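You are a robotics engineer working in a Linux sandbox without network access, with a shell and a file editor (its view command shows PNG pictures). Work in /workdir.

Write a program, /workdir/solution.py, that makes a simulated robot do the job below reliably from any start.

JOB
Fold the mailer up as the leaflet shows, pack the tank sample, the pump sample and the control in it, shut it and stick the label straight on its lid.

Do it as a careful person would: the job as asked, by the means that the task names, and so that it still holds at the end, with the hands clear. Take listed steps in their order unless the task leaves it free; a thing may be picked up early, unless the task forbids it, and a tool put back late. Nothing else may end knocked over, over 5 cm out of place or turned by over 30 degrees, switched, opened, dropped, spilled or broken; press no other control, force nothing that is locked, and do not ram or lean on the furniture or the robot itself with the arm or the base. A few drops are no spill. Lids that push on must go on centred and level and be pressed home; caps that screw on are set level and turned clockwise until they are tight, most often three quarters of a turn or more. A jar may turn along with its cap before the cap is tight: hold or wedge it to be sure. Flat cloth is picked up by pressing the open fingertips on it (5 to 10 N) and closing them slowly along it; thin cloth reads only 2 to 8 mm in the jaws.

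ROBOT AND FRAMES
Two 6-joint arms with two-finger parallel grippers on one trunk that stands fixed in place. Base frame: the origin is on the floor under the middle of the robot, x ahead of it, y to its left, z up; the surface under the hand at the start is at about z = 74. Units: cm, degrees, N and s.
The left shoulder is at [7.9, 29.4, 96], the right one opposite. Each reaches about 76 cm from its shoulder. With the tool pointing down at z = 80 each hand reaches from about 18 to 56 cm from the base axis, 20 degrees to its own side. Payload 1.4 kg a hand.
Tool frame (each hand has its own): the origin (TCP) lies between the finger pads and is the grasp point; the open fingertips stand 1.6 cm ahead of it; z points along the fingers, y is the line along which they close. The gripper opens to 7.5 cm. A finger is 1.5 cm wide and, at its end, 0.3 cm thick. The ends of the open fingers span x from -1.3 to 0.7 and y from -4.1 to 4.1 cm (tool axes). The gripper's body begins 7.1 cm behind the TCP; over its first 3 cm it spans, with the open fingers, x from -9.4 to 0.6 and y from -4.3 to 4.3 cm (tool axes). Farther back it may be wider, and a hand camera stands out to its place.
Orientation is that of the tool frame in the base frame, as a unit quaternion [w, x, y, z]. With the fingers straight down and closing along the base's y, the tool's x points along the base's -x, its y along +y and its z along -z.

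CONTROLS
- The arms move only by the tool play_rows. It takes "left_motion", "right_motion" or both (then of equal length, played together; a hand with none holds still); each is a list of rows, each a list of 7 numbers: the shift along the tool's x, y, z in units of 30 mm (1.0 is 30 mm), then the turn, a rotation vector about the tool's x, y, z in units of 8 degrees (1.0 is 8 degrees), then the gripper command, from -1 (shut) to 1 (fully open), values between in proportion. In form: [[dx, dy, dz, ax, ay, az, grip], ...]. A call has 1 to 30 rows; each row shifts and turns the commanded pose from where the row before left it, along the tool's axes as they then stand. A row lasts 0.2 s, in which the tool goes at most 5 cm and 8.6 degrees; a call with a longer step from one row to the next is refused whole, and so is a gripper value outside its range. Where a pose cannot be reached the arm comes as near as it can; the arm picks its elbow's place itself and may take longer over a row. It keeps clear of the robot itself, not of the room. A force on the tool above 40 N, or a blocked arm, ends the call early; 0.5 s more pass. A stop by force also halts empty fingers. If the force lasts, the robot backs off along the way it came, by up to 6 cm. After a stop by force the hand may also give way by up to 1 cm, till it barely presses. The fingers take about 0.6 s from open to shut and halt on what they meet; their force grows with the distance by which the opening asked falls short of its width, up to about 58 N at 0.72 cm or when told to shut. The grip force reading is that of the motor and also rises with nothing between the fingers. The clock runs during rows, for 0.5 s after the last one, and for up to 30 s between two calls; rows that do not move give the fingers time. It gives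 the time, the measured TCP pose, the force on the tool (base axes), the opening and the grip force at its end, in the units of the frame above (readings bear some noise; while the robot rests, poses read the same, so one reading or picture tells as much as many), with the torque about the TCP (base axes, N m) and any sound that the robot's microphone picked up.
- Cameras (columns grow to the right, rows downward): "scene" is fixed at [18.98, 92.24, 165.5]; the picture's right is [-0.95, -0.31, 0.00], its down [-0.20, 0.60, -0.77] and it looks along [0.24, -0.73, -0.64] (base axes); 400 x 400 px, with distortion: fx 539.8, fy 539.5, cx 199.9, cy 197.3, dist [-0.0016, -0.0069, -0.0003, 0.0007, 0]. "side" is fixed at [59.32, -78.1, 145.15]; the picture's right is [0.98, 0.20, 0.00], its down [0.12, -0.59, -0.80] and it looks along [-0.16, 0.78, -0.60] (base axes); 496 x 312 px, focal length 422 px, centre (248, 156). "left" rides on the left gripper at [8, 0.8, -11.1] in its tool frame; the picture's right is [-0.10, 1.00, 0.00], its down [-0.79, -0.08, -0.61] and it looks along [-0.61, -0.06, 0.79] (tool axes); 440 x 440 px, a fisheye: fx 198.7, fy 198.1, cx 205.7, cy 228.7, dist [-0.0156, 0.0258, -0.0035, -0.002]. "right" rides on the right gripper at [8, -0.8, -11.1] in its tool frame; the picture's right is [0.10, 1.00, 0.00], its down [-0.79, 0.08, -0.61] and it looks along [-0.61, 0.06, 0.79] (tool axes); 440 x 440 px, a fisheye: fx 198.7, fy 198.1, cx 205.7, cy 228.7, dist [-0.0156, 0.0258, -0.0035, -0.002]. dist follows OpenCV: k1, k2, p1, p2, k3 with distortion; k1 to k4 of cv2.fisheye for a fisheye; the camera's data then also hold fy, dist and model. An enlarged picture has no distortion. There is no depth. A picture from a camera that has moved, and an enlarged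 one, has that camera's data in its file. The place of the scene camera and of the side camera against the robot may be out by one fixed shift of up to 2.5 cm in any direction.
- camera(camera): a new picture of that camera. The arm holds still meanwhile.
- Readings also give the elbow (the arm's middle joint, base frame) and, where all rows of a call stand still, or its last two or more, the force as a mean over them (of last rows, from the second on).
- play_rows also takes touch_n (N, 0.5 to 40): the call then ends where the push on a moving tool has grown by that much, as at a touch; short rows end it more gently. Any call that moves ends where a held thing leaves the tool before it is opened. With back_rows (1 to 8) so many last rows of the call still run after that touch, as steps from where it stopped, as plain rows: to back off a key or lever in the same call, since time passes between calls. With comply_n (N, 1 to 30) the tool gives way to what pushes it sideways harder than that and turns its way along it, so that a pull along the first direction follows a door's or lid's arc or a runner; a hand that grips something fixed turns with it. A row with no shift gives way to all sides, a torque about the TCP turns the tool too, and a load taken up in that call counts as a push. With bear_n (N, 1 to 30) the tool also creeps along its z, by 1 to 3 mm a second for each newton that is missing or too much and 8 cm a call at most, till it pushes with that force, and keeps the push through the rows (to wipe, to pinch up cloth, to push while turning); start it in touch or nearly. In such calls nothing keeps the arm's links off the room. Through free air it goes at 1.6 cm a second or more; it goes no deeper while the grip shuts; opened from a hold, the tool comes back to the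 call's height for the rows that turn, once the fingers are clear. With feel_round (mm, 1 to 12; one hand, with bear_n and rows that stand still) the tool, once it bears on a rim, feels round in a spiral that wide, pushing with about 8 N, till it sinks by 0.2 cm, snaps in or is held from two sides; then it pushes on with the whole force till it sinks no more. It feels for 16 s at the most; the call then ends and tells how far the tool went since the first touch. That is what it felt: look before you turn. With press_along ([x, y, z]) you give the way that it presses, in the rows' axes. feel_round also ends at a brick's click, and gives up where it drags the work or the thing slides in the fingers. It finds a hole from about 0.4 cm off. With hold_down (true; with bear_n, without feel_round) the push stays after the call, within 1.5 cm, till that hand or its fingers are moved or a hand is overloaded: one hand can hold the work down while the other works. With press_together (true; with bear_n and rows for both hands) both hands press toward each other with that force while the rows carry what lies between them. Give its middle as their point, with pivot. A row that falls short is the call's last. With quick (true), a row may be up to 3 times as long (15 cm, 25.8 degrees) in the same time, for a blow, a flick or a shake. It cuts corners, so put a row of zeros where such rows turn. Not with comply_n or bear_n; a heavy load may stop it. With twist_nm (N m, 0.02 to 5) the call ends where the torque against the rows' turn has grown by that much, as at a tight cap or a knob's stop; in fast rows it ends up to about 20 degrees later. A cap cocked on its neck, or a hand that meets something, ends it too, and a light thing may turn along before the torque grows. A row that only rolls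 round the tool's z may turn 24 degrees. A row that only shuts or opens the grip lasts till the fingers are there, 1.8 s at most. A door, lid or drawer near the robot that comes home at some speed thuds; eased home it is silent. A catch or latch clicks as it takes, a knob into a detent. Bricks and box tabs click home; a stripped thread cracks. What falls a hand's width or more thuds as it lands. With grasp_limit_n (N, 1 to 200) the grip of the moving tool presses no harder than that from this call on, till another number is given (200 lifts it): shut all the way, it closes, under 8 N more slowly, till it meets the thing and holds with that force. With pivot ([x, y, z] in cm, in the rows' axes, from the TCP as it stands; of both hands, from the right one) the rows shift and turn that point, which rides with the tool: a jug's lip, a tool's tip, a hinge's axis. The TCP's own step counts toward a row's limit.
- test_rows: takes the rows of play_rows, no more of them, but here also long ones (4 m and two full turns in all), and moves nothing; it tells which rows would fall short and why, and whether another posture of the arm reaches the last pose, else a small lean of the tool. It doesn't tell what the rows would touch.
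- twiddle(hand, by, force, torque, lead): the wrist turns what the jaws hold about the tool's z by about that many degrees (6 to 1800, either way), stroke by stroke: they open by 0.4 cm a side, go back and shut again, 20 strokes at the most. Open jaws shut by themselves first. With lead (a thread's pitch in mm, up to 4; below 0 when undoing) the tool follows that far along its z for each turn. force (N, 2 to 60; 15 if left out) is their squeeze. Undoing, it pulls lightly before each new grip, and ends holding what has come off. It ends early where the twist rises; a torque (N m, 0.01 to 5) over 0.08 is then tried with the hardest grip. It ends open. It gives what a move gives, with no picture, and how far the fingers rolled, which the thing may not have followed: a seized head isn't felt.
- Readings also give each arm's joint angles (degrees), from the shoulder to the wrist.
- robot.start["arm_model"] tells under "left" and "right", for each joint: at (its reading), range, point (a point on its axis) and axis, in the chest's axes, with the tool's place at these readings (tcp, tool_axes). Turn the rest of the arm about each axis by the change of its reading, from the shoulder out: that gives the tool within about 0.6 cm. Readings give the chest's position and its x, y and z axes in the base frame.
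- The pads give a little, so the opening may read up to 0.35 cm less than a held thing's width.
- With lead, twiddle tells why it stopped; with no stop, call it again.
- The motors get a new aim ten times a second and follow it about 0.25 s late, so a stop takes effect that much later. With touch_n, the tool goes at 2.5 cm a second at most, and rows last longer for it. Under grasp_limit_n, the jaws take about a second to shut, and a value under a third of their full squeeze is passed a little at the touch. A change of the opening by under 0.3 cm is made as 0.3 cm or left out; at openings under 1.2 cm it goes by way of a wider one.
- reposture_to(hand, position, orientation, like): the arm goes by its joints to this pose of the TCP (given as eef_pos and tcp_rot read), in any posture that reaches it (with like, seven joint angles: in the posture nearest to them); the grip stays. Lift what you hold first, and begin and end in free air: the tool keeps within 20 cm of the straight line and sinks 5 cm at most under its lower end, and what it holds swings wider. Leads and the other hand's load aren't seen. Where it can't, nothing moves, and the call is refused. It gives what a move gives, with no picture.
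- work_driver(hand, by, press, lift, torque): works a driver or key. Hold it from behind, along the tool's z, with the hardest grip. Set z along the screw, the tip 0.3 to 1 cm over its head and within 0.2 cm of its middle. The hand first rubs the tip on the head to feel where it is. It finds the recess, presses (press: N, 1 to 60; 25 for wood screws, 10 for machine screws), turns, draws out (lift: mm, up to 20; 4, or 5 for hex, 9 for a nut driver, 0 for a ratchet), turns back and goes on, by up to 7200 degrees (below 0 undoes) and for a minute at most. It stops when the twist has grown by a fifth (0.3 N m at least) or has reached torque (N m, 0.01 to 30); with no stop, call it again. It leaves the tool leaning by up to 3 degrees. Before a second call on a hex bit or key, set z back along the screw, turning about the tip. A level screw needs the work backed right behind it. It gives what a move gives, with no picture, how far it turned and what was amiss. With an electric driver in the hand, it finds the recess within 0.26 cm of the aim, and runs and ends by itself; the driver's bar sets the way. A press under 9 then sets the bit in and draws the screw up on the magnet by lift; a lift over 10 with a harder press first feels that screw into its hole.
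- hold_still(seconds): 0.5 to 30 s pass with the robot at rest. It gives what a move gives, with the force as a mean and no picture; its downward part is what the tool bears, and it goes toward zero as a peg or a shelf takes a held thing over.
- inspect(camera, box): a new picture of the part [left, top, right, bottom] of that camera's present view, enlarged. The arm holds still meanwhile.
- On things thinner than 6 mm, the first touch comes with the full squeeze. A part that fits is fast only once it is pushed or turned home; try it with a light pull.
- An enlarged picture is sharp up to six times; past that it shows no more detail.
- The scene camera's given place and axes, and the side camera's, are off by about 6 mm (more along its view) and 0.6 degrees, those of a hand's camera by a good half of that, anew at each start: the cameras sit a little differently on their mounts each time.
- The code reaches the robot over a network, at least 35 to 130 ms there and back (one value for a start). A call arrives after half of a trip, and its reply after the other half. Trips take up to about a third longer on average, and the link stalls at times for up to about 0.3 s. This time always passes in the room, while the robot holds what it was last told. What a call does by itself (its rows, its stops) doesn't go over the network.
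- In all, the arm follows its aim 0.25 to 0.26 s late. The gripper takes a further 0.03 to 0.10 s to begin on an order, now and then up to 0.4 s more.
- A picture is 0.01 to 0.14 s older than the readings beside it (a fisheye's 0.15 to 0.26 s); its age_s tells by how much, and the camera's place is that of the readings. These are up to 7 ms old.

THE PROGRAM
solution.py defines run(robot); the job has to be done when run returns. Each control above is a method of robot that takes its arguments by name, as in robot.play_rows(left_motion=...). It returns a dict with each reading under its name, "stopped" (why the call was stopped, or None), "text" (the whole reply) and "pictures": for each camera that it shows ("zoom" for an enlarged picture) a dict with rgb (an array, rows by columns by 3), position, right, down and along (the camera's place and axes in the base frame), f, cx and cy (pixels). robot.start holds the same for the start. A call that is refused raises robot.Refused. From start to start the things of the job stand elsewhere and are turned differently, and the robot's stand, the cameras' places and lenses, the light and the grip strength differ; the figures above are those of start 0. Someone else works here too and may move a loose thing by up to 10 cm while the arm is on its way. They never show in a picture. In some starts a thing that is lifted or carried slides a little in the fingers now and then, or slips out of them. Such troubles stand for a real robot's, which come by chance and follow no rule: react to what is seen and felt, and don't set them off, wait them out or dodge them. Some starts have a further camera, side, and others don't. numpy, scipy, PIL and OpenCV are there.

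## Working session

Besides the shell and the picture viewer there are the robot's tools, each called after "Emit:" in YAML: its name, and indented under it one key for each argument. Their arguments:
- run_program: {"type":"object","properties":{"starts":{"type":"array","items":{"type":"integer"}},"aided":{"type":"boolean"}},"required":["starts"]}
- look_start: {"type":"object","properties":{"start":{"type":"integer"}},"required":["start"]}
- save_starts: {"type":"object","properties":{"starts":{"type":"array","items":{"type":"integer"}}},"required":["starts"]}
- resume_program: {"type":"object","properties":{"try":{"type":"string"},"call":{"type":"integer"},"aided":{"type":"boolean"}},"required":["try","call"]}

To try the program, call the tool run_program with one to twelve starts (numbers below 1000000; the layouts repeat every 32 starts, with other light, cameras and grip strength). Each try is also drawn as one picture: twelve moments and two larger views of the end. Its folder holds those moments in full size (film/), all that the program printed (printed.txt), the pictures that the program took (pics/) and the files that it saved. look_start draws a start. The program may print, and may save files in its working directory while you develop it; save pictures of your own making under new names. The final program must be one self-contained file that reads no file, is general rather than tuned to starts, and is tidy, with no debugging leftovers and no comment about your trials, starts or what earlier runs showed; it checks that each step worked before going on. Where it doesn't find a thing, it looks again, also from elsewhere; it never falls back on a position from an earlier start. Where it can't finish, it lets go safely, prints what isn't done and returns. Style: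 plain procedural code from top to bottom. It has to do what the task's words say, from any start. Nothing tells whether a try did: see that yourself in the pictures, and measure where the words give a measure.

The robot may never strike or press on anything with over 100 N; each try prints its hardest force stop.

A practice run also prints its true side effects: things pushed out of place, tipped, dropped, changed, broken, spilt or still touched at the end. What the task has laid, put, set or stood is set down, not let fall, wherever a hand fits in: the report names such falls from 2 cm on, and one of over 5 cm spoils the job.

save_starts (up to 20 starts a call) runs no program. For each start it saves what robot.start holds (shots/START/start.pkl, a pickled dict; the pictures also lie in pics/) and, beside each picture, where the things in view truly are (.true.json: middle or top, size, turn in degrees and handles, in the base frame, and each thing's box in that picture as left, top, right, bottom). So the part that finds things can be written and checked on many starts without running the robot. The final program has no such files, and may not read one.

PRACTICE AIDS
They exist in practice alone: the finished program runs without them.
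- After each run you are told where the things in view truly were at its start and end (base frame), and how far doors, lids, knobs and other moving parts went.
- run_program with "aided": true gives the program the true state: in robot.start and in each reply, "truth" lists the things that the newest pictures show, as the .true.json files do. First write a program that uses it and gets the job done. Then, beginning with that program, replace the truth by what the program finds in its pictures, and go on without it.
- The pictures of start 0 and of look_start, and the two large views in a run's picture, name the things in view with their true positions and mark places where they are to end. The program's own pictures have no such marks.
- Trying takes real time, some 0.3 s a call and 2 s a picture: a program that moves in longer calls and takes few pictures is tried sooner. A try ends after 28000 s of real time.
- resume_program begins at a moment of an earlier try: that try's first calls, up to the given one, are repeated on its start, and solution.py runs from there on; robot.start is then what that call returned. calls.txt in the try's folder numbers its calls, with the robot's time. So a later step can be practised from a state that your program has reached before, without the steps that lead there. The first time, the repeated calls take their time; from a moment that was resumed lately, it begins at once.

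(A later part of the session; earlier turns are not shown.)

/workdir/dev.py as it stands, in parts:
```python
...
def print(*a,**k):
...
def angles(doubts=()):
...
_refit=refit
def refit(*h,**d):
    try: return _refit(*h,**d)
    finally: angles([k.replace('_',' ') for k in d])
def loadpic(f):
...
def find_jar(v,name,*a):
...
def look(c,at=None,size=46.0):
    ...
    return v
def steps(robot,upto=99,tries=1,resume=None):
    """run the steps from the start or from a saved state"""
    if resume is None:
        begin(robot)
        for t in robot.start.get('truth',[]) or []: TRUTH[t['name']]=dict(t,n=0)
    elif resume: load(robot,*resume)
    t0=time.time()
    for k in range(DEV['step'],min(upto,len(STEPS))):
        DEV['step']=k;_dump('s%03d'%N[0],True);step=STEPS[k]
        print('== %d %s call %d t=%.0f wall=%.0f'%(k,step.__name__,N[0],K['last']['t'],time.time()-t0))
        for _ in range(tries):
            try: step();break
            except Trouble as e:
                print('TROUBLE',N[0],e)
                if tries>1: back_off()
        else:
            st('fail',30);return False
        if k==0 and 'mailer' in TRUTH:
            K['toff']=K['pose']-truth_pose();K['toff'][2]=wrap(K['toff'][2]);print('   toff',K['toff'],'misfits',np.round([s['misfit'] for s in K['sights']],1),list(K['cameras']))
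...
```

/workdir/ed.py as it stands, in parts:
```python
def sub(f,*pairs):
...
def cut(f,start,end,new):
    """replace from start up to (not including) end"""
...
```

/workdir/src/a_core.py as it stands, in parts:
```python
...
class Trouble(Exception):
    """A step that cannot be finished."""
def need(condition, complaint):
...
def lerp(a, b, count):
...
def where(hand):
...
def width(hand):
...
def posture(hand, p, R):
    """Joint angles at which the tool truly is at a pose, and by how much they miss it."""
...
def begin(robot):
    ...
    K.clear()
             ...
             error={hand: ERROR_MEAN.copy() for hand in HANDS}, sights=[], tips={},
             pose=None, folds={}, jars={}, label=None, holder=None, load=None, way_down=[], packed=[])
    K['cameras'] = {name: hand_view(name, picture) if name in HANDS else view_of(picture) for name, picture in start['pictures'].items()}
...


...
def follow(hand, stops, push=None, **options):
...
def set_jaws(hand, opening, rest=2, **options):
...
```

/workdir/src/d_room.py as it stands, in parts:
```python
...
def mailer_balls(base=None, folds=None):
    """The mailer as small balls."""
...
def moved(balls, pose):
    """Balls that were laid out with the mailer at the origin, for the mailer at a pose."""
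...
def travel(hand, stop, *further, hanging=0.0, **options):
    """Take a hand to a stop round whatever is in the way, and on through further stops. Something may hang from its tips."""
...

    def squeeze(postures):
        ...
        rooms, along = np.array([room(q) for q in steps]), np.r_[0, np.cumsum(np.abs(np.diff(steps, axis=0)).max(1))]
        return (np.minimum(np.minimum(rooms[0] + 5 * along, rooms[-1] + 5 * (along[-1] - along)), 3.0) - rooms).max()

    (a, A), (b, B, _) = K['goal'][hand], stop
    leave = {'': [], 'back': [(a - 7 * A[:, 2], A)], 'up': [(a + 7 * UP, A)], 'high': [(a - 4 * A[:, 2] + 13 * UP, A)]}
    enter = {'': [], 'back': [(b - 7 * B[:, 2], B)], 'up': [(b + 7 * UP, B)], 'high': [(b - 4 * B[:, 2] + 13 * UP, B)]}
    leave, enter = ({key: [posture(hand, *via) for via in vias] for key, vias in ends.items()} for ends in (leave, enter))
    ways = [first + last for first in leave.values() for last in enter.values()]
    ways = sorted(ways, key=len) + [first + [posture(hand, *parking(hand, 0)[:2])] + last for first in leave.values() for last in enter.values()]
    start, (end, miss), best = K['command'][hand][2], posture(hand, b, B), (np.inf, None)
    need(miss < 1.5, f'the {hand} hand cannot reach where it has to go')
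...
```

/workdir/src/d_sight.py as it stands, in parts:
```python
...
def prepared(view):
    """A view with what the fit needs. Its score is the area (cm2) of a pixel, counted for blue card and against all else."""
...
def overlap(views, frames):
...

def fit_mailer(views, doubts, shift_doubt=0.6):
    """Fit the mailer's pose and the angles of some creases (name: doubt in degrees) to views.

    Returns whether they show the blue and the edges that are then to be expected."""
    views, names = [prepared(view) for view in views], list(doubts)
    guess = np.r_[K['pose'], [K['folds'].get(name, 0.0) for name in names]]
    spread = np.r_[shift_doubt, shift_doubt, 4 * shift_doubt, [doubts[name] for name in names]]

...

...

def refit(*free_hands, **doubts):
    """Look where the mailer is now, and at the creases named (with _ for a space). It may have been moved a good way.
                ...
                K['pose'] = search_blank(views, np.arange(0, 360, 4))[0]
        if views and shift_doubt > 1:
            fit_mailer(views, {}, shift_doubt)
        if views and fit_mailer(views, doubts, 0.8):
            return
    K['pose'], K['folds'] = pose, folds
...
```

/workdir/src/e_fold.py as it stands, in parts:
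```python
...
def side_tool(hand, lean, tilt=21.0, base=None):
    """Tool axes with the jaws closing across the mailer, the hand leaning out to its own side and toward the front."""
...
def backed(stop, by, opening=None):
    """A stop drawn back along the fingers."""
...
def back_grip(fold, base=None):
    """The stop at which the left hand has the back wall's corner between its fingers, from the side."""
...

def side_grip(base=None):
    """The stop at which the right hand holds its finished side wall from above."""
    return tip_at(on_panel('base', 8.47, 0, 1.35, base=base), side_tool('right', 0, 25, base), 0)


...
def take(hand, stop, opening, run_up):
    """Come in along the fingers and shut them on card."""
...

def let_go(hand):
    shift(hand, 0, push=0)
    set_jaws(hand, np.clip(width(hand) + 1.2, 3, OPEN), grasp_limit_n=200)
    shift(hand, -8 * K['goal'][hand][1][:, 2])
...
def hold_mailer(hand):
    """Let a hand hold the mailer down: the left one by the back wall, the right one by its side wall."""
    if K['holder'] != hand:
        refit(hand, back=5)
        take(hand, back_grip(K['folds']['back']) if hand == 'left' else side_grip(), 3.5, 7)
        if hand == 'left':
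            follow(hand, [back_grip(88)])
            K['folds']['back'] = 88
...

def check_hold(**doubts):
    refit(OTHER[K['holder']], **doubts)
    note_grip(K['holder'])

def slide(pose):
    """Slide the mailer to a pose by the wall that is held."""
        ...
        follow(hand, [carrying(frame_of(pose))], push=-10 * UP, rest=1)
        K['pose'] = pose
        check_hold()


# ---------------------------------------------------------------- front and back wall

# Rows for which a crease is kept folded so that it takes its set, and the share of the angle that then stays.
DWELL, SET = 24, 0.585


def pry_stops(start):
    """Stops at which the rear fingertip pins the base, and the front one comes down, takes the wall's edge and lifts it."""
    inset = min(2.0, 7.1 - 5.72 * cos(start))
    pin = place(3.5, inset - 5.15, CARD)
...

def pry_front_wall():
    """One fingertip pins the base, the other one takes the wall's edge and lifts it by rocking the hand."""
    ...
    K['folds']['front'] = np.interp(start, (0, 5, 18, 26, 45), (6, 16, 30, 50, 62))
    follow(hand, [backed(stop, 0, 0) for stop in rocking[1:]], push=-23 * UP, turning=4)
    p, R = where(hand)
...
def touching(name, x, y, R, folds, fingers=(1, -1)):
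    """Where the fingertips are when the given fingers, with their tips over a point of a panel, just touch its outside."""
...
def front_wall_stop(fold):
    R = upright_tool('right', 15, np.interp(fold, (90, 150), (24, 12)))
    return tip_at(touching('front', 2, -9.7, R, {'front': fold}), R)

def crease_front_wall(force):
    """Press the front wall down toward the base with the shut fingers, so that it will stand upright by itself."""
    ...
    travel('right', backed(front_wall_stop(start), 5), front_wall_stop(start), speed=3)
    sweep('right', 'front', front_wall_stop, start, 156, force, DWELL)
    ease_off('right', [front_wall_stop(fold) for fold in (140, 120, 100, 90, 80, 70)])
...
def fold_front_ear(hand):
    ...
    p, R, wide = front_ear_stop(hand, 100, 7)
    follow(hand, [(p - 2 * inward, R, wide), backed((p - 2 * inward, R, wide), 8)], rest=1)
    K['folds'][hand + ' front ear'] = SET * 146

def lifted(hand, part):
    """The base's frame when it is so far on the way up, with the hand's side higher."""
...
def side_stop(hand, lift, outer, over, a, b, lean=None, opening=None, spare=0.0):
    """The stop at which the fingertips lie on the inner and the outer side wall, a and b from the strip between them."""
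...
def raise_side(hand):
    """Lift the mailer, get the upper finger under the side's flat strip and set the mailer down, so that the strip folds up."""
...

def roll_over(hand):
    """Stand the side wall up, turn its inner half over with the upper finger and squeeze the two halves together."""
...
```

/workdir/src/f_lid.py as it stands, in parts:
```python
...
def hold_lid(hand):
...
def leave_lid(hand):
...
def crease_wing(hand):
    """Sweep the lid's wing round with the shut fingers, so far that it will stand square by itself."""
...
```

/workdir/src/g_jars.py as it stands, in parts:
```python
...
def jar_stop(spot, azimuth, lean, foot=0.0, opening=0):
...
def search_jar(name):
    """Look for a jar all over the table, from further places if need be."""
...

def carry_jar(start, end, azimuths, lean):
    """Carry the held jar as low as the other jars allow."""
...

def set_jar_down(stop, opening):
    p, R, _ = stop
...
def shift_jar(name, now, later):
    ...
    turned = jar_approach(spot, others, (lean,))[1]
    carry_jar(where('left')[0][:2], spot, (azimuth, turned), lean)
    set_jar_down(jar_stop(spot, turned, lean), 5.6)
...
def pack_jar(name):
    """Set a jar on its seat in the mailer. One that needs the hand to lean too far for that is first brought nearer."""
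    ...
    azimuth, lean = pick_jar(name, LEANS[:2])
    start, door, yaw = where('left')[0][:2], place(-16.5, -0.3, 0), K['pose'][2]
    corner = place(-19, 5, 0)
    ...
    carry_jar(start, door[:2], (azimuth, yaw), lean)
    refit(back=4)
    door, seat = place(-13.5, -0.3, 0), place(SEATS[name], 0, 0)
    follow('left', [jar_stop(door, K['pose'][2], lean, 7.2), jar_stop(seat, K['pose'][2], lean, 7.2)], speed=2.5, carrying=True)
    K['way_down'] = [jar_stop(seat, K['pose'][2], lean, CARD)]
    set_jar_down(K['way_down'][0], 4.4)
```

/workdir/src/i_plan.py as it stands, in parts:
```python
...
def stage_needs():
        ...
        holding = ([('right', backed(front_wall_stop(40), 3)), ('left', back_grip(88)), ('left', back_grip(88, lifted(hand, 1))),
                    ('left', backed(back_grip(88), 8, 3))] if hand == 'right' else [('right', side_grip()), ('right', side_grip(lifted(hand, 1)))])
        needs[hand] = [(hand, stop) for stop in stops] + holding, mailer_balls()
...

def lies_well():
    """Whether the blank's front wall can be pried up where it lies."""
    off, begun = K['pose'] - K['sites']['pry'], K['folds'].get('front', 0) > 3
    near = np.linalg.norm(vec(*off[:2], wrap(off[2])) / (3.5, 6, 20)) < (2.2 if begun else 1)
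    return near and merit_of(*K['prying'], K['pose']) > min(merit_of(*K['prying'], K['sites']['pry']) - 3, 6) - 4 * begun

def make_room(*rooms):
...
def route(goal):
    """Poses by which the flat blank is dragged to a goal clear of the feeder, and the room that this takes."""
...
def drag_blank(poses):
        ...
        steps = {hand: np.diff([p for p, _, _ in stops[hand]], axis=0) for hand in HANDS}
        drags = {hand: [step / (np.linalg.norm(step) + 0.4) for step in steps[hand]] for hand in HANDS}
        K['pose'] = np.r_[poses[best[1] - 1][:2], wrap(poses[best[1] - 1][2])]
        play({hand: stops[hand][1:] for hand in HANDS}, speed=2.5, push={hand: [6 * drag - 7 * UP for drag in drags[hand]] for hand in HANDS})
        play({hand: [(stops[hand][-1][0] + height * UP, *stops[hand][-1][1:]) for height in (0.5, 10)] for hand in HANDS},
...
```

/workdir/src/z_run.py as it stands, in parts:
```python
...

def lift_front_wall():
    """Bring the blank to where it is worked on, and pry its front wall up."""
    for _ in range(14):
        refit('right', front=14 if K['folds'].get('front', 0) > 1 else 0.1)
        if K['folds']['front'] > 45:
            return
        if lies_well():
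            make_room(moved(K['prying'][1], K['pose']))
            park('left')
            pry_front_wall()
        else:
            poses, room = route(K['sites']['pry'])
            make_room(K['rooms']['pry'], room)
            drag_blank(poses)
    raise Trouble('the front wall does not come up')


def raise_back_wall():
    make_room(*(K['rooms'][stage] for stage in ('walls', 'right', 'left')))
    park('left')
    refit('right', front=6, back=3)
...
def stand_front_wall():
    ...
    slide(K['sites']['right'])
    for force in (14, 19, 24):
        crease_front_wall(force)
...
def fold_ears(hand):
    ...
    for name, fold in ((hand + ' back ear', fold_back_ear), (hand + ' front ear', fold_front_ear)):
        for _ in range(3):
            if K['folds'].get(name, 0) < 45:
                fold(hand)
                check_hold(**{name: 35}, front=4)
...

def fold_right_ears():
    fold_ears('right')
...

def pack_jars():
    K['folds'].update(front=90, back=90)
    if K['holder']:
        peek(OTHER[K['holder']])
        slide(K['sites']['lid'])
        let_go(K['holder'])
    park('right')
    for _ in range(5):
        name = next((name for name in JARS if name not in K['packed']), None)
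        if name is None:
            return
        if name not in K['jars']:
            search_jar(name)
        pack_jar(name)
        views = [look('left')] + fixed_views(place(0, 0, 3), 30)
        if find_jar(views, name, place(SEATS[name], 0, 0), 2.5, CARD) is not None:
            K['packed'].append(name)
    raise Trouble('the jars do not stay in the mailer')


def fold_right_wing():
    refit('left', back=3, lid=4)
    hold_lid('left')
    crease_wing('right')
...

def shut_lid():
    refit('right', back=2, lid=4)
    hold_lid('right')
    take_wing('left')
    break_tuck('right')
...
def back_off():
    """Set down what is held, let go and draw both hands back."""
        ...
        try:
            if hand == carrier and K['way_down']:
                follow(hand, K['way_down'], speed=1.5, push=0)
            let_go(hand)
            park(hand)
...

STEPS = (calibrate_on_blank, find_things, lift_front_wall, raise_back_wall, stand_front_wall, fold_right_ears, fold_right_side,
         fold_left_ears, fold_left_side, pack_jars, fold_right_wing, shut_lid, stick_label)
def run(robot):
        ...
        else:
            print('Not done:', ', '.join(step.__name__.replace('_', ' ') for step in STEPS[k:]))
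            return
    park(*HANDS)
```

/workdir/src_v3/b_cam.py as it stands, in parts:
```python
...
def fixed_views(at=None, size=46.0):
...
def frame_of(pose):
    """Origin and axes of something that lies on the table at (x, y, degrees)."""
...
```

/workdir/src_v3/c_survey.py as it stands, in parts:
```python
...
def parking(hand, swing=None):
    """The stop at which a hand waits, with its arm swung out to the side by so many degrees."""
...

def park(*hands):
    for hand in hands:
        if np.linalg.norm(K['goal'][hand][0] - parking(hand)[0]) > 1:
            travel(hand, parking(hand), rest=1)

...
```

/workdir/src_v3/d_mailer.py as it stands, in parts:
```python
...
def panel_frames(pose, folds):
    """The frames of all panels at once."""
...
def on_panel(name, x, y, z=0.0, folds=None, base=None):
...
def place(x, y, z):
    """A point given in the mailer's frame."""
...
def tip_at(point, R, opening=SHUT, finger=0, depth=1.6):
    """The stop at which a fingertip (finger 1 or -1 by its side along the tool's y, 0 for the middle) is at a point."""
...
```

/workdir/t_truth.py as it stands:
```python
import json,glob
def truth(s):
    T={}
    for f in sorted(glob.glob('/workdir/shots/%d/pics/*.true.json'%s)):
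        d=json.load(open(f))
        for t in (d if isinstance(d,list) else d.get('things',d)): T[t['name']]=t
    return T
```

```bash
cd /workdir; cp -r src src_v4; cat ed.py; cat > e5.py <<'E'
from ed import *
# ---- side walls
cut('e_','def roll_over(hand):','\0','''def rolling_stop(hand, outer, over):
    return side_stop(hand, 0, outer, over, 4, 0, np.interp(over, (10, 50, 90), (55, 52, 45)), np.interp(over, (10, 25), (5, 5.4)), 0.15)


def roll_over(hand):
    """Stand the side wall up and turn its inner half over with the upper finger, whose pad presses the strip between them flat."""
    side, outer, over = ACROSS[hand], K['folds'][hand + ' outer'], max(10, K['folds'][hand + ' top'] + K['folds'][hand + ' inner'])
    follow(hand, [rolling_stop(hand, *step) for step in lerp((outer, over), (88, min(over, 90)), 2)], speed=1.2, push=2 * way(-side, 0, 0))
    overs = [each for each in (23, 37, 50, 50, 63, 77) if each > over] + [90, 90]
    follow(hand, [rolling_stop(hand, 90, each) for each in overs], speed=1, push=[4 * way(-side * cos(each), 0, -sin(each)) for each in overs])
    edge = side_stop(hand, 0, 90, 115, 1.8, 4)
    follow(hand, [side_stop(hand, 0, 90, 100, 3, 2.5), edge, edge], speed=1, turning=4, push=[-4 * UP, -4 * UP, -17 * UP], rest=12)
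    overs = (122, 130, 138, 146, 155, 155, 163, 171)
    follow(hand, [edge] + [side_stop(hand, 0, 90, each, 4, 3.8) for each in overs] + [wall_squeeze(hand, -7)], speed=1, turning=4,
           push=[-4 * UP] + [-(3 + 3 * sin(each)) * UP for each in (*overs, 180)], rest=1)
    K['folds'].update({hand + ' ' + part: 90 for part in ('outer', 'top', 'inner', 'front ear', 'back ear')})


def wall_squeeze(hand, lean, opening=1.1):
    """The stop at which the fingers are astride the double wall."""
    return side_stop(hand, 0, 90, 180, 4, 3.8, lean, opening)


def seat_tab(hand):
    """Squeeze the double wall and roll the hand inward, which draws the inner half down with its tab into the slot."""
    set_jaws(hand, 0, grasp_limit_n=30, rest=4)
    if hand == 'left':
        let_go('right')
        park('right')
    follow(hand, [wall_squeeze(hand, lean, 0) for lean in (-12, -22, -22, -22, -12)], push=-10 * UP, turning=3)
    follow(hand, [wall_squeeze(hand, -4, 0)], push=0, turning=3)
    let_go(hand)
''')
sub('e_','''def side_grip(base=None):
    """The stop at which the right hand holds its finished side wall from above."""
    return tip_at(on_panel('base', 8.47, 0, 1.35, base=base), side_tool('right', 0, 25, base), 0)
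''','''def side_grip(hand, base=None):
    """The stop at which a hand holds its finished side wall from above."""
    return tip_at(on_panel('base', 8.47 * ACROSS[hand], 0, 1.35, base=base), side_tool(hand, 0, 25, base), 0)
''','''    """Let a hand hold the mailer down: the left one by the back wall, the right one by its side wall."""
    if K['holder'] != hand:
        refit(hand, back=5)
        take(hand, back_grip(K['folds']['back']) if hand == 'left' else side_grip(), 3.5, 7)
        if hand == 'left':
''','''    """Let a hand hold the mailer down: by the side wall on its side if that is finished, else by the back wall."""
    if K['holder'] != hand:
        finished = K['folds'].get(hand + ' outer', 0) > 80
        refit(hand, back=3 if finished else 9)
        take(hand, side_grip(hand) if finished else back_grip(K['folds']['back']), 3.5, 7)
        if not finished:
''','''def check_hold(**doubts):
    refit(OTHER[K['holder']], **doubts)
''','''def check_hold(others=(), **doubts):
    refit(OTHER[K['holder']], others=others, **doubts)
''','''        K['pose'] = pose
        check_hold()

''','''        K['pose'] = pose
        check_hold()


def put_back(site):
    """Slide the open box back to a site if it has got away from there."""
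    if np.linalg.norm((K['pose'] - site) / (2.2, 3, 7)) > 1:
        hold_mailer('left')
        slide(site)
        let_go('left')
        refit('left', back=3)

''',"touching('front', 2, -9.7, R","touching('front', 2, -10, R","front_wall_stop, start, 156, force","front_wall_stop, start, 158, force",
'''    follow(hand, [(p - 2 * inward, R, wide), backed((p - 2 * inward, R, wide), 8)], rest=1)
''','''    away = backed((p - 2 * inward, R, wide), 8)
    follow(hand, [(p - 2 * inward, R, wide), away, (away[0] - 3 * inward + way(0, 6, 0), R, wide)], rest=1)
''','''def pry_front_wall():''','''def pry_front_wall(force):''','push=-23 * UP, turning=4','push=-force * UP, turning=4')
sub('i_',"[('right', side_grip()), ('right', side_grip(lifted(hand, 1)))]","[('right', side_grip('right', base)) for base in (None, lifted(hand, 1))]",
'''        drags = {hand: [step / (np.linalg.norm(step) + 0.4) for step in steps[hand]] for hand in HANDS}
''','''        drags = {hand: [step / (np.linalg.norm(step) + 0.4 / len(steps[hand])) for step in steps[hand]] for hand in HANDS}
''',"push={hand: [6 * drag - 7 * UP for drag in drags[hand]] for hand in HANDS})","rest=2,\n             push={hand: [6.5 * drag - 7 * UP for drag in drags[hand]] for hand in HANDS})")
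# ---- sight
sub('d_s','''def fit_mailer(views, doubts, shift_doubt=0.6):
    """Fit the mailer's pose and the angles of some creases (name: doubt in degrees) to views.

    Returns whether they show the blue and the edges that are then to be expected."""
    views, names = [prepared(view) for view in views], list(doubts)
''','''def fit_mailer(views, doubts, shift_doubt, others=()):
    """Fit the mailer's pose and the angles of some creases (name: doubt in degrees) to views.

    Other states of its creases are taken up if they fit clearly better.
    Returns whether the views show the blue and the edges that are then to be expected."""
    views, names = [prepared(view) for view in views], list(doubts)
    K['folds'].update(max([{}, *others], key=lambda other: overlap(views, panel_frames(K['pose'], {**K['folds'], **other})) - 4 * bool(other)))
''','def refit(*free_hands, **doubts):','def refit(*free_hands, others=(), **doubts):','''        if views and shift_doubt > 1:
            fit_mailer(views, {}, shift_doubt)
        if views and fit_mailer(views, doubts, 0.8):
''','''        if views and (others or shift_doubt > 1):
            fit_mailer(views, {}, shift_doubt)
        if views and fit_mailer(views, doubts, 0.8, others):
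''')
# ---- travel
sub('d_r','''        return (np.minimum(np.minimum(rooms[0] + 5 * along, rooms[-1] + 5 * (along[-1] - along)), 3.0) - rooms).max()
''','''        wanted = np.minimum(np.minimum(rooms[0] + 5 * along, rooms[-1] + 5 * (along[-1] - along)), 3.0)
        return (wanted - rooms + 3 * np.maximum(np.minimum(wanted, 0.8) - rooms, 0)).max()
''','''    leave = {'': [], 'back': [(a - 7 * A[:, 2], A)], 'up': [(a + 7 * UP, A)], 'high': [(a - 4 * A[:, 2] + 13 * UP, A)]}
    enter = {'': [], 'back': [(b - 7 * B[:, 2], B)], 'up': [(b + 7 * UP, B)], 'high': [(b - 4 * B[:, 2] + 13 * UP, B)]}
    leave, enter = ({key: [posture(hand, *via) for via in vias] for key, vias in ends.items()} for ends in (leave, enter))
    ways = [first + last for first in leave.values() for last in enter.values()]
    ways = sorted(ways, key=len) + [first + [posture(hand, *parking(hand, 0)[:2])] + last for first in leave.values() for last in enter.values()]
''','''    leave, enter = ([[]] + [[posture(hand, p + by, R)] for by in (-7 * R[:, 2], 7 * UP, 13 * UP - 4 * R[:, 2], vec(0, 13 * SIDE[hand], 3))]
                    for p, R in ((a, A), (b, B)))
    ways = sorted((first + last for first in leave for last in enter), key=len)
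    ways += [first + [posture(hand, *parking(hand, 0)[:2])] + last for first in leave for last in enter]
''')
# ---- jars
cut('g_','def carry_jar(','def set_jar_down','''def carry_jar(spots, azimuths, lean):
    """Carry the held jar through spots, as low as the other jars allow, with the hand turned as given at each."""
    line = np.vstack([np.linspace(a, b, 20) for a, b in zip(spots, spots[1:])])
    height = 4.8 if any(np.linalg.norm(line - other, axis=1).min() < 7.5 for other in K['jars'].values()) else 2.0
    steps = np.column_stack([spots, azimuths])
    K['way_down'] = [jar_stop(spots[0], azimuths[0], lean)]
    follow('left', [jar_stop(spots[0], azimuths[0], lean, height)], speed=1.2, carrying=True)
    follow('left', [jar_stop(step[:2], step[2], lean, height) for a, b in zip(steps, steps[1:]) for step in lerp(a, b, 2)],
           speed=2.5, turning=7, carrying=True)
    K['way_down'] = [jar_stop(spots[-1], azimuths[-1], lean)]
    need(width('left') > 2.9, f"the {K['load']} slipped out")


''')
sub('g_',"carry_jar(where('left')[0][:2], spot, (azimuth, turned), lean)","carry_jar([where('left')[0][:2], spot], (azimuth, turned), lean)")
cut('g_',"    start, door, yaw = where('left')","    refit(back=4)",'''    x, y, _ = (where('left')[0] - place(0, 0, 0)) @ frame_of(K['pose'])[1]
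    round_wing = [place(x, y, 0), place(min(x, -23), max(y, 0), 0), place(-23, -0.3, 0), place(-16.5, -0.3, 0)]
    carry_jar([spot[:2] for spot in round_wing], (azimuth, azimuth, K['pose'][2], K['pose'][2]), lean)
''')
sub('g_','''    refit(back=4)
''','''    refit(back=4)
    need(near_site(K['sites']['lid'], 1.6), 'the mailer has been moved')
''','''    set_jar_down(K['way_down'][0], 4.4)
''','''    set_jar_down(K['way_down'][0], 4.4)
    views = [look('left')] + fixed_views(place(0, 0, 3), 30)
    if find_jar(views, name, seat, 2.5, CARD) is not None:
        K['packed'].append(name)
    follow('left', [jar_stop(place(-22, -0.3, 0), K['pose'][2], lean, 9, OPEN)], rest=1)
''')
sub('e_','''def put_back(site):
    """Slide the open box back to a site if it has got away from there."""
    if np.linalg.norm((K['pose'] - site) / (2.2, 3, 7)) > 1:
''','''def near_site(site, tolerance=1.0):
    return np.linalg.norm((K['pose'] - site) / (2.2, 3, 7)) < tolerance


def put_back(site):
    """Slide the open box back to a site if it has got away from there."""
    if not near_site(site):
''')
# ---- steps
cut('z_','def lift_front_wall():','def raise_back_wall','''def lift_front_wall():
    """Bring the blank to where it is worked on, and pry its front wall up."""
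    force, strokes = 23, 0
    for _ in range(22):
        refit('right', front=14 if K['folds'].get('front', 0) > 1 else 0.1)
        if K['folds']['front'] > 45:
            return
        if lies_well(strokes):
            make_room(moved(K['prying'][1], K['pose']))
            park('left')
            force -= 0 if attempt(pry_front_wall, max(force, 17)) else 3
        else:
            poses, room = route(K['sites']['pry'])
            make_room(K['rooms']['pry'], room)
            strokes += near_site(K['sites']['pry'], 2.5)
            attempt(drag_blank, poses)
    raise Trouble('the front wall does not come up')


''')
sub('i_','''def lies_well():
    """Whether the blank's front wall can be pried up where it lies."""''','''def lies_well(strokes):
    """Whether the blank's front wall can be pried up where it lies. Less will do after each stroke that was to mend that."""''',
"K['sites']['pry']) - 3, 6) - 4 * begun","K['sites']['pry']) - 3, 6) - 4 * begun - strokes")
cut('z_','    for force in (14, 19, 24):','def fold_right_ears','''    for force in (19, 24):
        crease_front_wall(force)
        check_hold(front=8, left_front_ear=4, right_front_ear=4)
        if K['folds']['front'] > 83:
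            return
    need(K['folds']['front'] > 78, 'the front wall does not stay up')


def fold_ears(hand):
    hold_mailer(OTHER[hand])
    slide(K['sites'][hand])
    for name, fold in ((hand + ' back ear', fold_back_ear), (hand + ' front ear', fold_front_ear)):
        if K['folds'].get(name, 0) < 45:
            fold(hand)
            check_hold([{name: angle} for angle in (-5, 10, 25, 40)])
        need(K['folds'][name] >= 45, f'the {name} does not stay folded')


def fold_side(hand):
    """Roll a side wall over its ears till it clicks. After a failure it is taken up from whatever state it has sprung back to."""
    parts = [hand + ' ' + part for part in ('outer', 'top', 'inner')]
    if K['again']:
        states = [dict(zip(parts, angles)) for angles in ((0, 0, 0), (20, 3, 3), (38, 4, 4), (52, 5, 5), (52, 35, 15), (52, 48, 58), (90, 90, 90))]
        refit(hand, others=states, back=9, **{parts[0]: 4, parts[2]: 6})
    outer = K['folds'].get(parts[0], 0)
    hold_mailer(OTHER[hand])
    slide(K['sites'][hand])
    clicks = K['clicks']
    if outer > 80:
        take(hand, wall_squeeze(hand, 0, 0), 3.5, 7)
    else:
        if outer > 28:
            stop = rolling_stop(hand, outer, K['folds'][parts[1]] + K['folds'][parts[2]])
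            travel(hand, backed(stop, 6), backed(stop, 1), speed=3)
        else:
            raise_side(hand)
        roll_over(hand)
    seat_tab(hand)
    need(K['clicks'] > clicks or outer > 80, f'the {hand} side wall did not click home')


''')
cut('z_','def pack_jars():','def shut_lid','''def pack_jars():
    K['folds'].update(front=90, back=90)
    for _ in range(6):
        refit('left', back=3)
        put_back(K['sites']['lid'])
        name = next((name for name in JARS if name not in K['packed']), None)
        if name is None:
            return
        if name not in K['jars']:
            search_jar(name)
        pack_jar(name)
    raise Trouble('the jars do not stay in the mailer')


def fold_right_wing():
    refit('left', back=3, lid=4)
    put_back(K['sites']['lid'])
    hold_lid('left')
    crease_wing('right')
    leave_lid('left')


''')
sub('z_',"""    refit('right', back=2, lid=4)
""","""    refit('right', back=2, lid=4)
    put_back(K['sites']['lid'])
""","""            let_go(hand)
            park(hand)
""","""            if not parked(hand):
                let_go(hand)
                park(hand)
""","""STEPS = (""",'''def attempt(action, *arguments):
    """Do something, and back off if it fails. Returns whether it worked."""
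    try:
        action(*arguments)
        return True
    except Trouble as trouble:
        print(f"{action.__name__.replace('_', ' ')}: {trouble}")
        back_off()
        return False


STEPS = (''')
cut('z_','''        for _ in range(3):
            try:
                step()''','        else:\n            print(\'Not done','''        for count in range(4):
            K['again'] = count > 0
            if attempt(step):
                break
''')
sub('c_','''def park(*hands):
    for hand in hands:
        if np.linalg.norm(K['goal'][hand][0] - parking(hand)[0]) > 1:
''','''def parked(hand):
    return np.linalg.norm(K['goal'][hand][0] - parking(hand)[0]) < 1


def park(*hands):
    for hand in hands:
        if not parked(hand):
''')
E

```

```text
def sub(f,*pairs):
    f='/workdir/'+f if '/' in f or f in('dev.py','dry.py') else __import__('glob').glob('/workdir/src/'+f+'*')[0]
    s=open(f).read()
    for a,b in zip(pairs[::2],pairs[1::2]):
        assert s.count(a)==1,(f,a,s.count(a))
        s=s.replace(a,b)
    open(f,'w').write(s)
def cut(f,start,end,new):
    """replace from start up to (not including) end"""
    f=__import__('glob').glob('/workdir/src/'+f+'*')[0];s=open(f).read()
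    assert s.count(start)==1,(f,start,s.count(start))
    i=s.index(start);j=len(s) if end is None else s.index(end,i+1)
    open(f,'w').write(s[:i]+new+s[j:])
```

```bash
cd /workdir; sed -i "s/'\\\\0'/None/" e5.py; python3 e5.py && cat > e6.py <<'E'
from ed import *
sub('z_','''            force -= 0 if attempt(pry_front_wall, max(force, 17)) else 3
''','''            if not attempt(pry_front_wall, force):
                force = max(force - 3, 17)
''','''            if hand == carrier and K['way_down']:
                follow(hand, K['way_down'], speed=1.5, push=0)
''','''            if hand == carrier and K['way_down'] and width(hand) > 0.1:
                follow(hand, K['way_down'], speed=1.5, push=0)
                if K['load'] in JARS and K['way_down'][-1][0][2] < TABLE + JAR_GRIP + 0.1:
                    K['jars'][K['load']] = where(hand)[0][:2]
''')
sub('a_',"holder=None, load=None,","again=False, holder=None, load=None,")
sub('e_','''    if not near_site(site):
''','''    if not near_site(site):
        make_room(K['rooms']['lid'], mailer_balls(frame_of((K['pose'] + site) / 2)))
''')
sub('g_','''    K['way_down'] = [jar_stop(spots[0], azimuths[0], lean)]
    follow('left', [jar_stop(spots[0], azimuths[0], lean, height)], speed=1.2, carrying=True)
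    follow('left', [jar_stop(step[:2], step[2], lean, height) for a, b in zip(steps, steps[1:]) for step in lerp(a, b, 2)],
           speed=2.5, turning=7, carrying=True)
    K['way_down'] = [jar_stop(spots[-1], azimuths[-1], lean)]
''','''    stops = [jar_stop(step[:2], step[2], lean, height) for a, b in zip(steps, steps[1:]) for step in np.linspace(a, b, 3)]
    K['way_down'] = [stops[0], jar_stop(spots[0], azimuths[0], lean)]
    follow('left', stops[:1], speed=1.2, carrying=True)
    follow('left', stops[1:], speed=2.5, turning=7, carrying=True)
    K['way_down'] = stops[::-1] + K['way_down'][1:]
''')
sub('dev.py','''        for _ in range(tries):
            try: step();break
            except Trouble as e:
                print('TROUBLE',N[0],e)
                if tries>1: back_off()
''','''        for count in range(tries):
            K['again']=count>0 or DEV.pop('again',False)
            if attempt(step): break
''','''def steps(''','''def attempt(action,*a):
    try: action(*a);return True
    except Trouble as e:
        print('TROUBLE',N[0],action.__name__,str(e)[:110]);back_off();return False
def steps(''','''def refit(*h,**d):
    try: return _refit(*h,**d)
    finally: angles([k.replace('_',' ') for k in d])''','''def refit(*h,others=(),**d):
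    try: return _refit(*h,others=others,**d)
    finally: angles([k.replace('_',' ') for k in d]+[k for o in others for k in o])''')
E
python3 e6.py; cat dry.py
```

```text
# kinematic dry run of the whole job with vision replaced by the truth
import sys,glob,pickle,time
G={}
for f in sorted(glob.glob('/workdir/src/*.py')): exec(compile(open(f).read(),f,'exec'),G)
globals().update({k:v for k,v in G.items() if not k.startswith('__')})
from t_truth import truth
np.set_printoptions(precision=1,suppress=True,linewidth=200,formatter={'float':lambda x:'%g'%round(x+0.0,1)})
import os,traceback;NOSIDE=os.environ.get('NOSIDE')
class Fake:
    class Refused(Exception): pass
    def __init__(s,start):
        s.start=start;s.r={k:v for k,v in start.items() if k!='pictures'};s.r['t']=0;s.cmd={};s.log={};s.step='';s.calls=0;s.why={};s.pics=0
    def note(s,k,v,tag=''):
        d=s.log.setdefault(s.step,{})
        if v<d.get(k,99):
            d[k]=v
            if v<3: s.why[s.step,k]=tag+'/'.join('%s%d'%(f.name[:9],f.lineno) for f in traceback.extract_stack()[3:] if '/src/' in f.filename and f.name not in('call','play','follow','move','shift'))[-34:]
    def setp(s,h,p,R,w=None):
        q,miss=inverse(h,p,R,reading(h)[2]);s.cmd[h]=(p,R)
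        if miss>0.9 and os.environ.get('V') and 'v' not in s.log:
            s.log['v']={};print('MISS',h,p,np.degrees(reading(h)[2]),np.degrees(q),[(f.name,f.lineno) for f in traceback.extract_stack()[2:-4]])
        lim=K['arm'][h]['range'];s.note('slack',-10*miss if miss>0.9 else np.degrees(np.minimum(q-lim[:,0],lim[:,1]-q)).min(),'%s%d:'%(h[0],np.minimum(q-lim[:,0],lim[:,1]-q).argmin()))
        x,y,z,ww=Rotation.from_matrix(R).as_quat();a=np.zeros(7);a[JOINTS]=np.degrees(q)
        s.r.update({h+'_eef_pos':p,h+'_tcp_rot':[ww,x,y,z],h+'_joint angles':a});K['last']=s.r
        if w is not None: s.r[h+'_width']=max(w,3.5 if s.step in('x',) or K.get('jarmode') else 0.5)
    def play_rows(s,**a):
        s.calls+=1;n=len(a.get('left_motion') or a.get('right_motion'));s.r['t']+=0.2*n+0.7
        for i in range(n):
            for h in HANDS:
                if h+'_motion' in a:
                    r=np.array(a[h+'_motion'][i]);p,R=s.cmd.get(h) or reading(h)[:2]
                    s.setp(h,p+R@r[:3]*3,R@turn(np.radians(r[3:6]*8)),(r[6]+1)/2*7.5)
            if i%2==0 or i==n-1:
                B={h:arm_balls(h,reading(h)[2],width(h)) for h in HANDS}
                for h in HANDS:
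                    if K['label'] is not None and s.step!='stick_label': s.note('feeder',gap(B[h],[feeder_block()]))
                    if K['jars'] and not K.get('jarmode'): s.note('jars',gap(B[h],[jar_block(j) for j in K['jars'].values()]))
                    s.note('trunk',gap(B[h][12:],[TRUNK]))
                s.note('arms',gap_between(*B.values()))
        return dict(s.r,stopped=None,text='heard click' if a.get('grasp_limit_n')==10 else '')
    def reposture_to(s,**a): return dict(s.r,stopped=None,text='')
def dry(n,verbose=True):
    st=pickle.load(open(f'/workdir/shots/{n}/start.pkl','rb'));T=truth(n);rb=Fake(st);begin(rb);K['last']=rb.r
    P=vec(*T['mailer']['centre'][:2],T['mailer']['yaw']);K['pose']=P
    def pics(k): rb.pics+=k
    def fake_refit(*a,**k):
        pts=mailer_balls()[:,:3];s=sum(showing(pts).values())
        if a and s<0.7: peek(a[0]);s=sum(showing(pts).values());rb.peeks+=1
        for n_ in k: K['folds'].setdefault(n_.replace('_',' '),0)
        rb.note('shown',s);pics(len(showing(pts)))
    rb.peeks=0
    if NOSIDE: del K['fixed']['side']
    G.update(look=lambda *a:pics(1),fixed_views=lambda *a:[pics(2)],refit=fake_refit,
      find_jar=lambda v,name,near=None,*a:(vec(*T[name]['centre'][:2]) if near is None else near[:2]),find_label=lambda *a:vec(*T['label']['centre'][:2],T['label']['yaw']),measure_label_grip=lambda g:g)
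    x,y=np.mgrid[0:100:0.5,-60:70:0.5];edge=mailer_balls()[:,0].min()-1
    ymax=max(37,max(T[j]['centre'][1] for j in JARS)+4)
    if 'white lead' in T: ymax=min(c[1] for c in T['white lead']['corners'])
    G['bare_table']=lambda v:cv2.distanceTransform(np.uint8((x>edge)&(x<edge+43+10*(y>24))&(y<ymax-3*(x>edge+30))),cv2.DIST_L2,3)/2
    moves=[]
    for nm in('clear_jars','pack_jar'):
        def wrapd(f):
            def g(*a):
                K['jarmode']=True
                try: return f(*a)
                finally: K['jarmode']=False
            return g
        G[nm]=wrapd(globals()[nm])
    G['carry_jar']=lambda a,b,*r:(moves.append('%s%s'%(K['load'][0],b)) if rb.step!='pack_jars' else 0,carry_jar(a,b,*r))[1]
    G['drag_blank']=lambda p:(drag_blank(p),moves.append('drag%s'%K['pose']))[0]
    sq=[]
    G['print']=lambda *a:sq.append('%s:%s%s'%(rb.step[:12],a[1][0],a[2]))
    K['swing']={h:best_swing(h) for h in HANDS};play({h:way_out(h) for h in HANDS});t0=time.time()
    try:
        for step in STEPS[1:]:
            rb.step=step.__name__;step()
    except Trouble as e: print('  TROUBLE',rb.step,e)
    print(n,' '.join('%s%s'%(k[0],v) for k,v in K.get('sites',{}).items()),*moves,'t=%d calls=%d pics=%d peeks=%d swing=%s cpu=%d'%(rb.r['t'],rb.calls,rb.pics,rb.peeks,list(K['swing'].values()),time.time()-t0))
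    lim=dict(shown=0.6,slack=3,feeder=0.7,jars=0.5,trunk=0.5,arms=-1.2)
    bad=['%s:%s=%.1f%s'%(s_[:14],k,v,'(%s)'%rb.why.get((s_,k)) if os.environ.get('V') else '') for s_,d in rb.log.items() for k,v in d.items() if v<lim[k]]
    if bad or sq: print('     ',*bad,'| squeeze' if sq else '',*sq)
if __name__=='__main__':
    for n in (map(int,sys.argv[1:]) if sys.argv[1:] else range(32)): dry(n)
```

```bash
cd /workdir; python3 - <<'E'
from ed import *
sub('dry.py',"==10 else","==30 else","for n_ in k: K","for n_ in set(k)-{'others'}: K","(K['load'][0],b))","(K['load'][0],a[-1]))")
E
export OMP_NUM_THREADS=1; (V=1 python3 dry.py 0 2 6 12 15 > d1.txt 2>&1 &  V=1 python3 dry.py 14 19 25 29 23 > d2.txt 2>&1; wait); cut -c1-420 d1.txt d2.txt
```

```text
0 w[40.5 0 -90] p[34.5 -2 -90] r[39 4 -80] l[40.5 -2 -95] l[40.5 0 -90] drag[34.5 -2 -90] p[52 26] t=639 calls=307 pics=124 peeks=0 swing=[50, 0] cpu=12
      shut_lid:slack=0.0(l3:take_wing63/travel108) stick_label:slack=1.1(l3:park75/travel108) 
2 w[40.5 0 -90] p[34.5 -2 -90] r[36 6 -80] l[40.5 -2 -95] l[40.5 0 -90] drag[34.5 -2 -90] t[52 26] t=659 calls=309 pics=117 peeks=1 swing=[75, 50] cpu=13
      shut_lid:slack=0.0(l3:take_wing63/travel108) stick_label:slack=0.9(l3:park75/travel108) 
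6 w[40.5 2 -90] p[34.5 0 -95] r[39 6 -80] l[40.5 -2 -95] l[40.5 0 -90] c[52 28] drag[34.5 0 -95] t=645 calls=315 pics=132 peeks=0 swing=[0, 50] cpu=12
      raise_back_wal:trunk=0.4(tip_and_f177) shut_lid:slack=0.0(l3:take_wing63/travel108) stick_label:slack=1.3(l3:park75/travel108) 
12 w[40.5 0 -90] p[34.5 -2 -90] r[40.5 0 -85] l[40.5 -2 -95] l[40.5 0 -90] drag[34.5 -2 -90] p[54 26] t=633 calls=304 pics=121 peeks=0 swing=[0, 25] cpu=12
      shut_lid:slack=0.0(l3:take_wing63/travel108) stick_label:slack=0.0(r3:lay_label100) 
15 w[40.5 0 -90] p[34.5 -2 -90] r[39 10 -75] l[40.5 -2 -95] l[40.5 0 -90] drag[40.5 4.1 -160.9] drag[35.8 -0.7 -105.8] t=646 calls=312 pics=135 peeks=0 swing=[0, 25] cpu=17
      fold_right_ear:slack=0.0(r3:n302/break_fro293/take63/travel108) shut_lid:slack=0.0(l3:take_wing63/travel108) stick_label:slack=0.0(r3:lay_label100) 
14 w[40.5 4 -90] p[34.5 4 -100] r[39 16 -75] l[40.5 -2 -95] l[40.5 0 -90] t[60 28] p[66 28] c[28 30] drag[45.4 4.1 31.9] drag[39.9 4.1 -34] drag[35.7 4 -85.3] drag[34.5 4 -100] c[54 28] t=752 calls=356 pics=156 peeks=0 swing=[0, 50] cpu=24
      raise_back_wal:trunk=0.2(tip_and_f177) shut_lid:slack=0.0(l3:take_wing63/travel108) stick_label:slack=0.0(r3:lay_label100) 
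19 w[42 8 -75] p[34.5 6 -105] r[36 8 -90] l[42 -2 -90] l[40.5 0 -90] drag[34.5 6 -105] t=621 calls=297 pics=118 peeks=0 swing=[0, 75] cpu=17
      raise_back_wal:trunk=0.0(tip_and_f177) fold_right_ear:feeder=-0.1(fold_ears66/fold_back279/sweep233) fold_right_sid:trunk=0.2(fold_side89/roll_over364) fold_left_ears:feeder=-0.6(fold_ears63/slide104) fold_left_side:feeder=-2.2(fold_side88/raise_sid348) 
25 w[39 2 -95] p[34.5 0 -95] r[39 6 -95] l[40.5 -2 -95] l[40.5 0 -90] c[54 26] drag[37.6 1.6 -80.8] drag[34.5 0 -95] p[40 32] t=696 calls=325 pics=124 peeks=0 swing=[75, 75] cpu=15
      :slack=2.7(l3:) raise_back_wal:slack=2.3(l3:tip_and_f189/travel108) raise_back_wal:trunk=0.4(tip_and_f177) stand_front_wa:jars=-0.7(slide104) fold_right_ear:jars=-0.7(ld_ears66/fold_back280/ease_off242) fold_right_sid:jars=-1.2(fold_side88/raise_sid348) fold_left_ears:jars=-1.2(fold_ears62/hold_mail89/let_go71) shut_lid:slack=0.0(l3:take_wing63/travel108) stick_label:slack=0.9(l3:park75/travel108) 
29 w[40.5 0 -90] p[34.5 -2 -90] r[40.5 6 -80] l[40.5 -2 -95] l[40.5 0 -90] c[52 26] drag[34.5 -2 -90] p[56 30] t=661 calls=317 pics=123 peeks=0 swing=[0, 75] cpu=14
      fold_right_ear:slack=2.4(r3:n302/break_fro293/take63/travel108) shut_lid:slack=0.0(l3:take_wing63/travel108) stick_label:slack=0.7(l3:park75/travel108) 
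23 w[40.5 12 -80] p[34.5 6 -105] r[36 10 -90] l[42 0 -90] l[40.5 0 -90] drag[34.5 6 -105] p[64 30] t=641 calls=307 pics=121 peeks=0 swing=[75, 0] cpu=16
      raise_back_wal:trunk=0.0(tip_and_f177) fold_right_ear:feeder=0.4(fold_ears66/fold_back279/sweep233) fold_right_sid:trunk=0.2(fold_side89/roll_over364) fold_left_ears:feeder=-0.5(fold_ears66/fold_back279/sweep233) fold_left_side:feeder=-1.3(fold_side88/raise_sid348) shut_lid:slack=0.7(l3:take_wing63/travel108) 
```

```bash
cd /workdir; df -h . | tail -1; du -sh views st runs; cat > solution.py <<'E'
import sys; sys.path.insert(0,'/workdir')
from dev import *
def run(robot):
    DEV['quiet']=True
    steps(robot,tries=3)
E
```

```text
/dev/vda        252G  4.1G   78G   5% /
889M	views
390M	st
1.2G	runs
```

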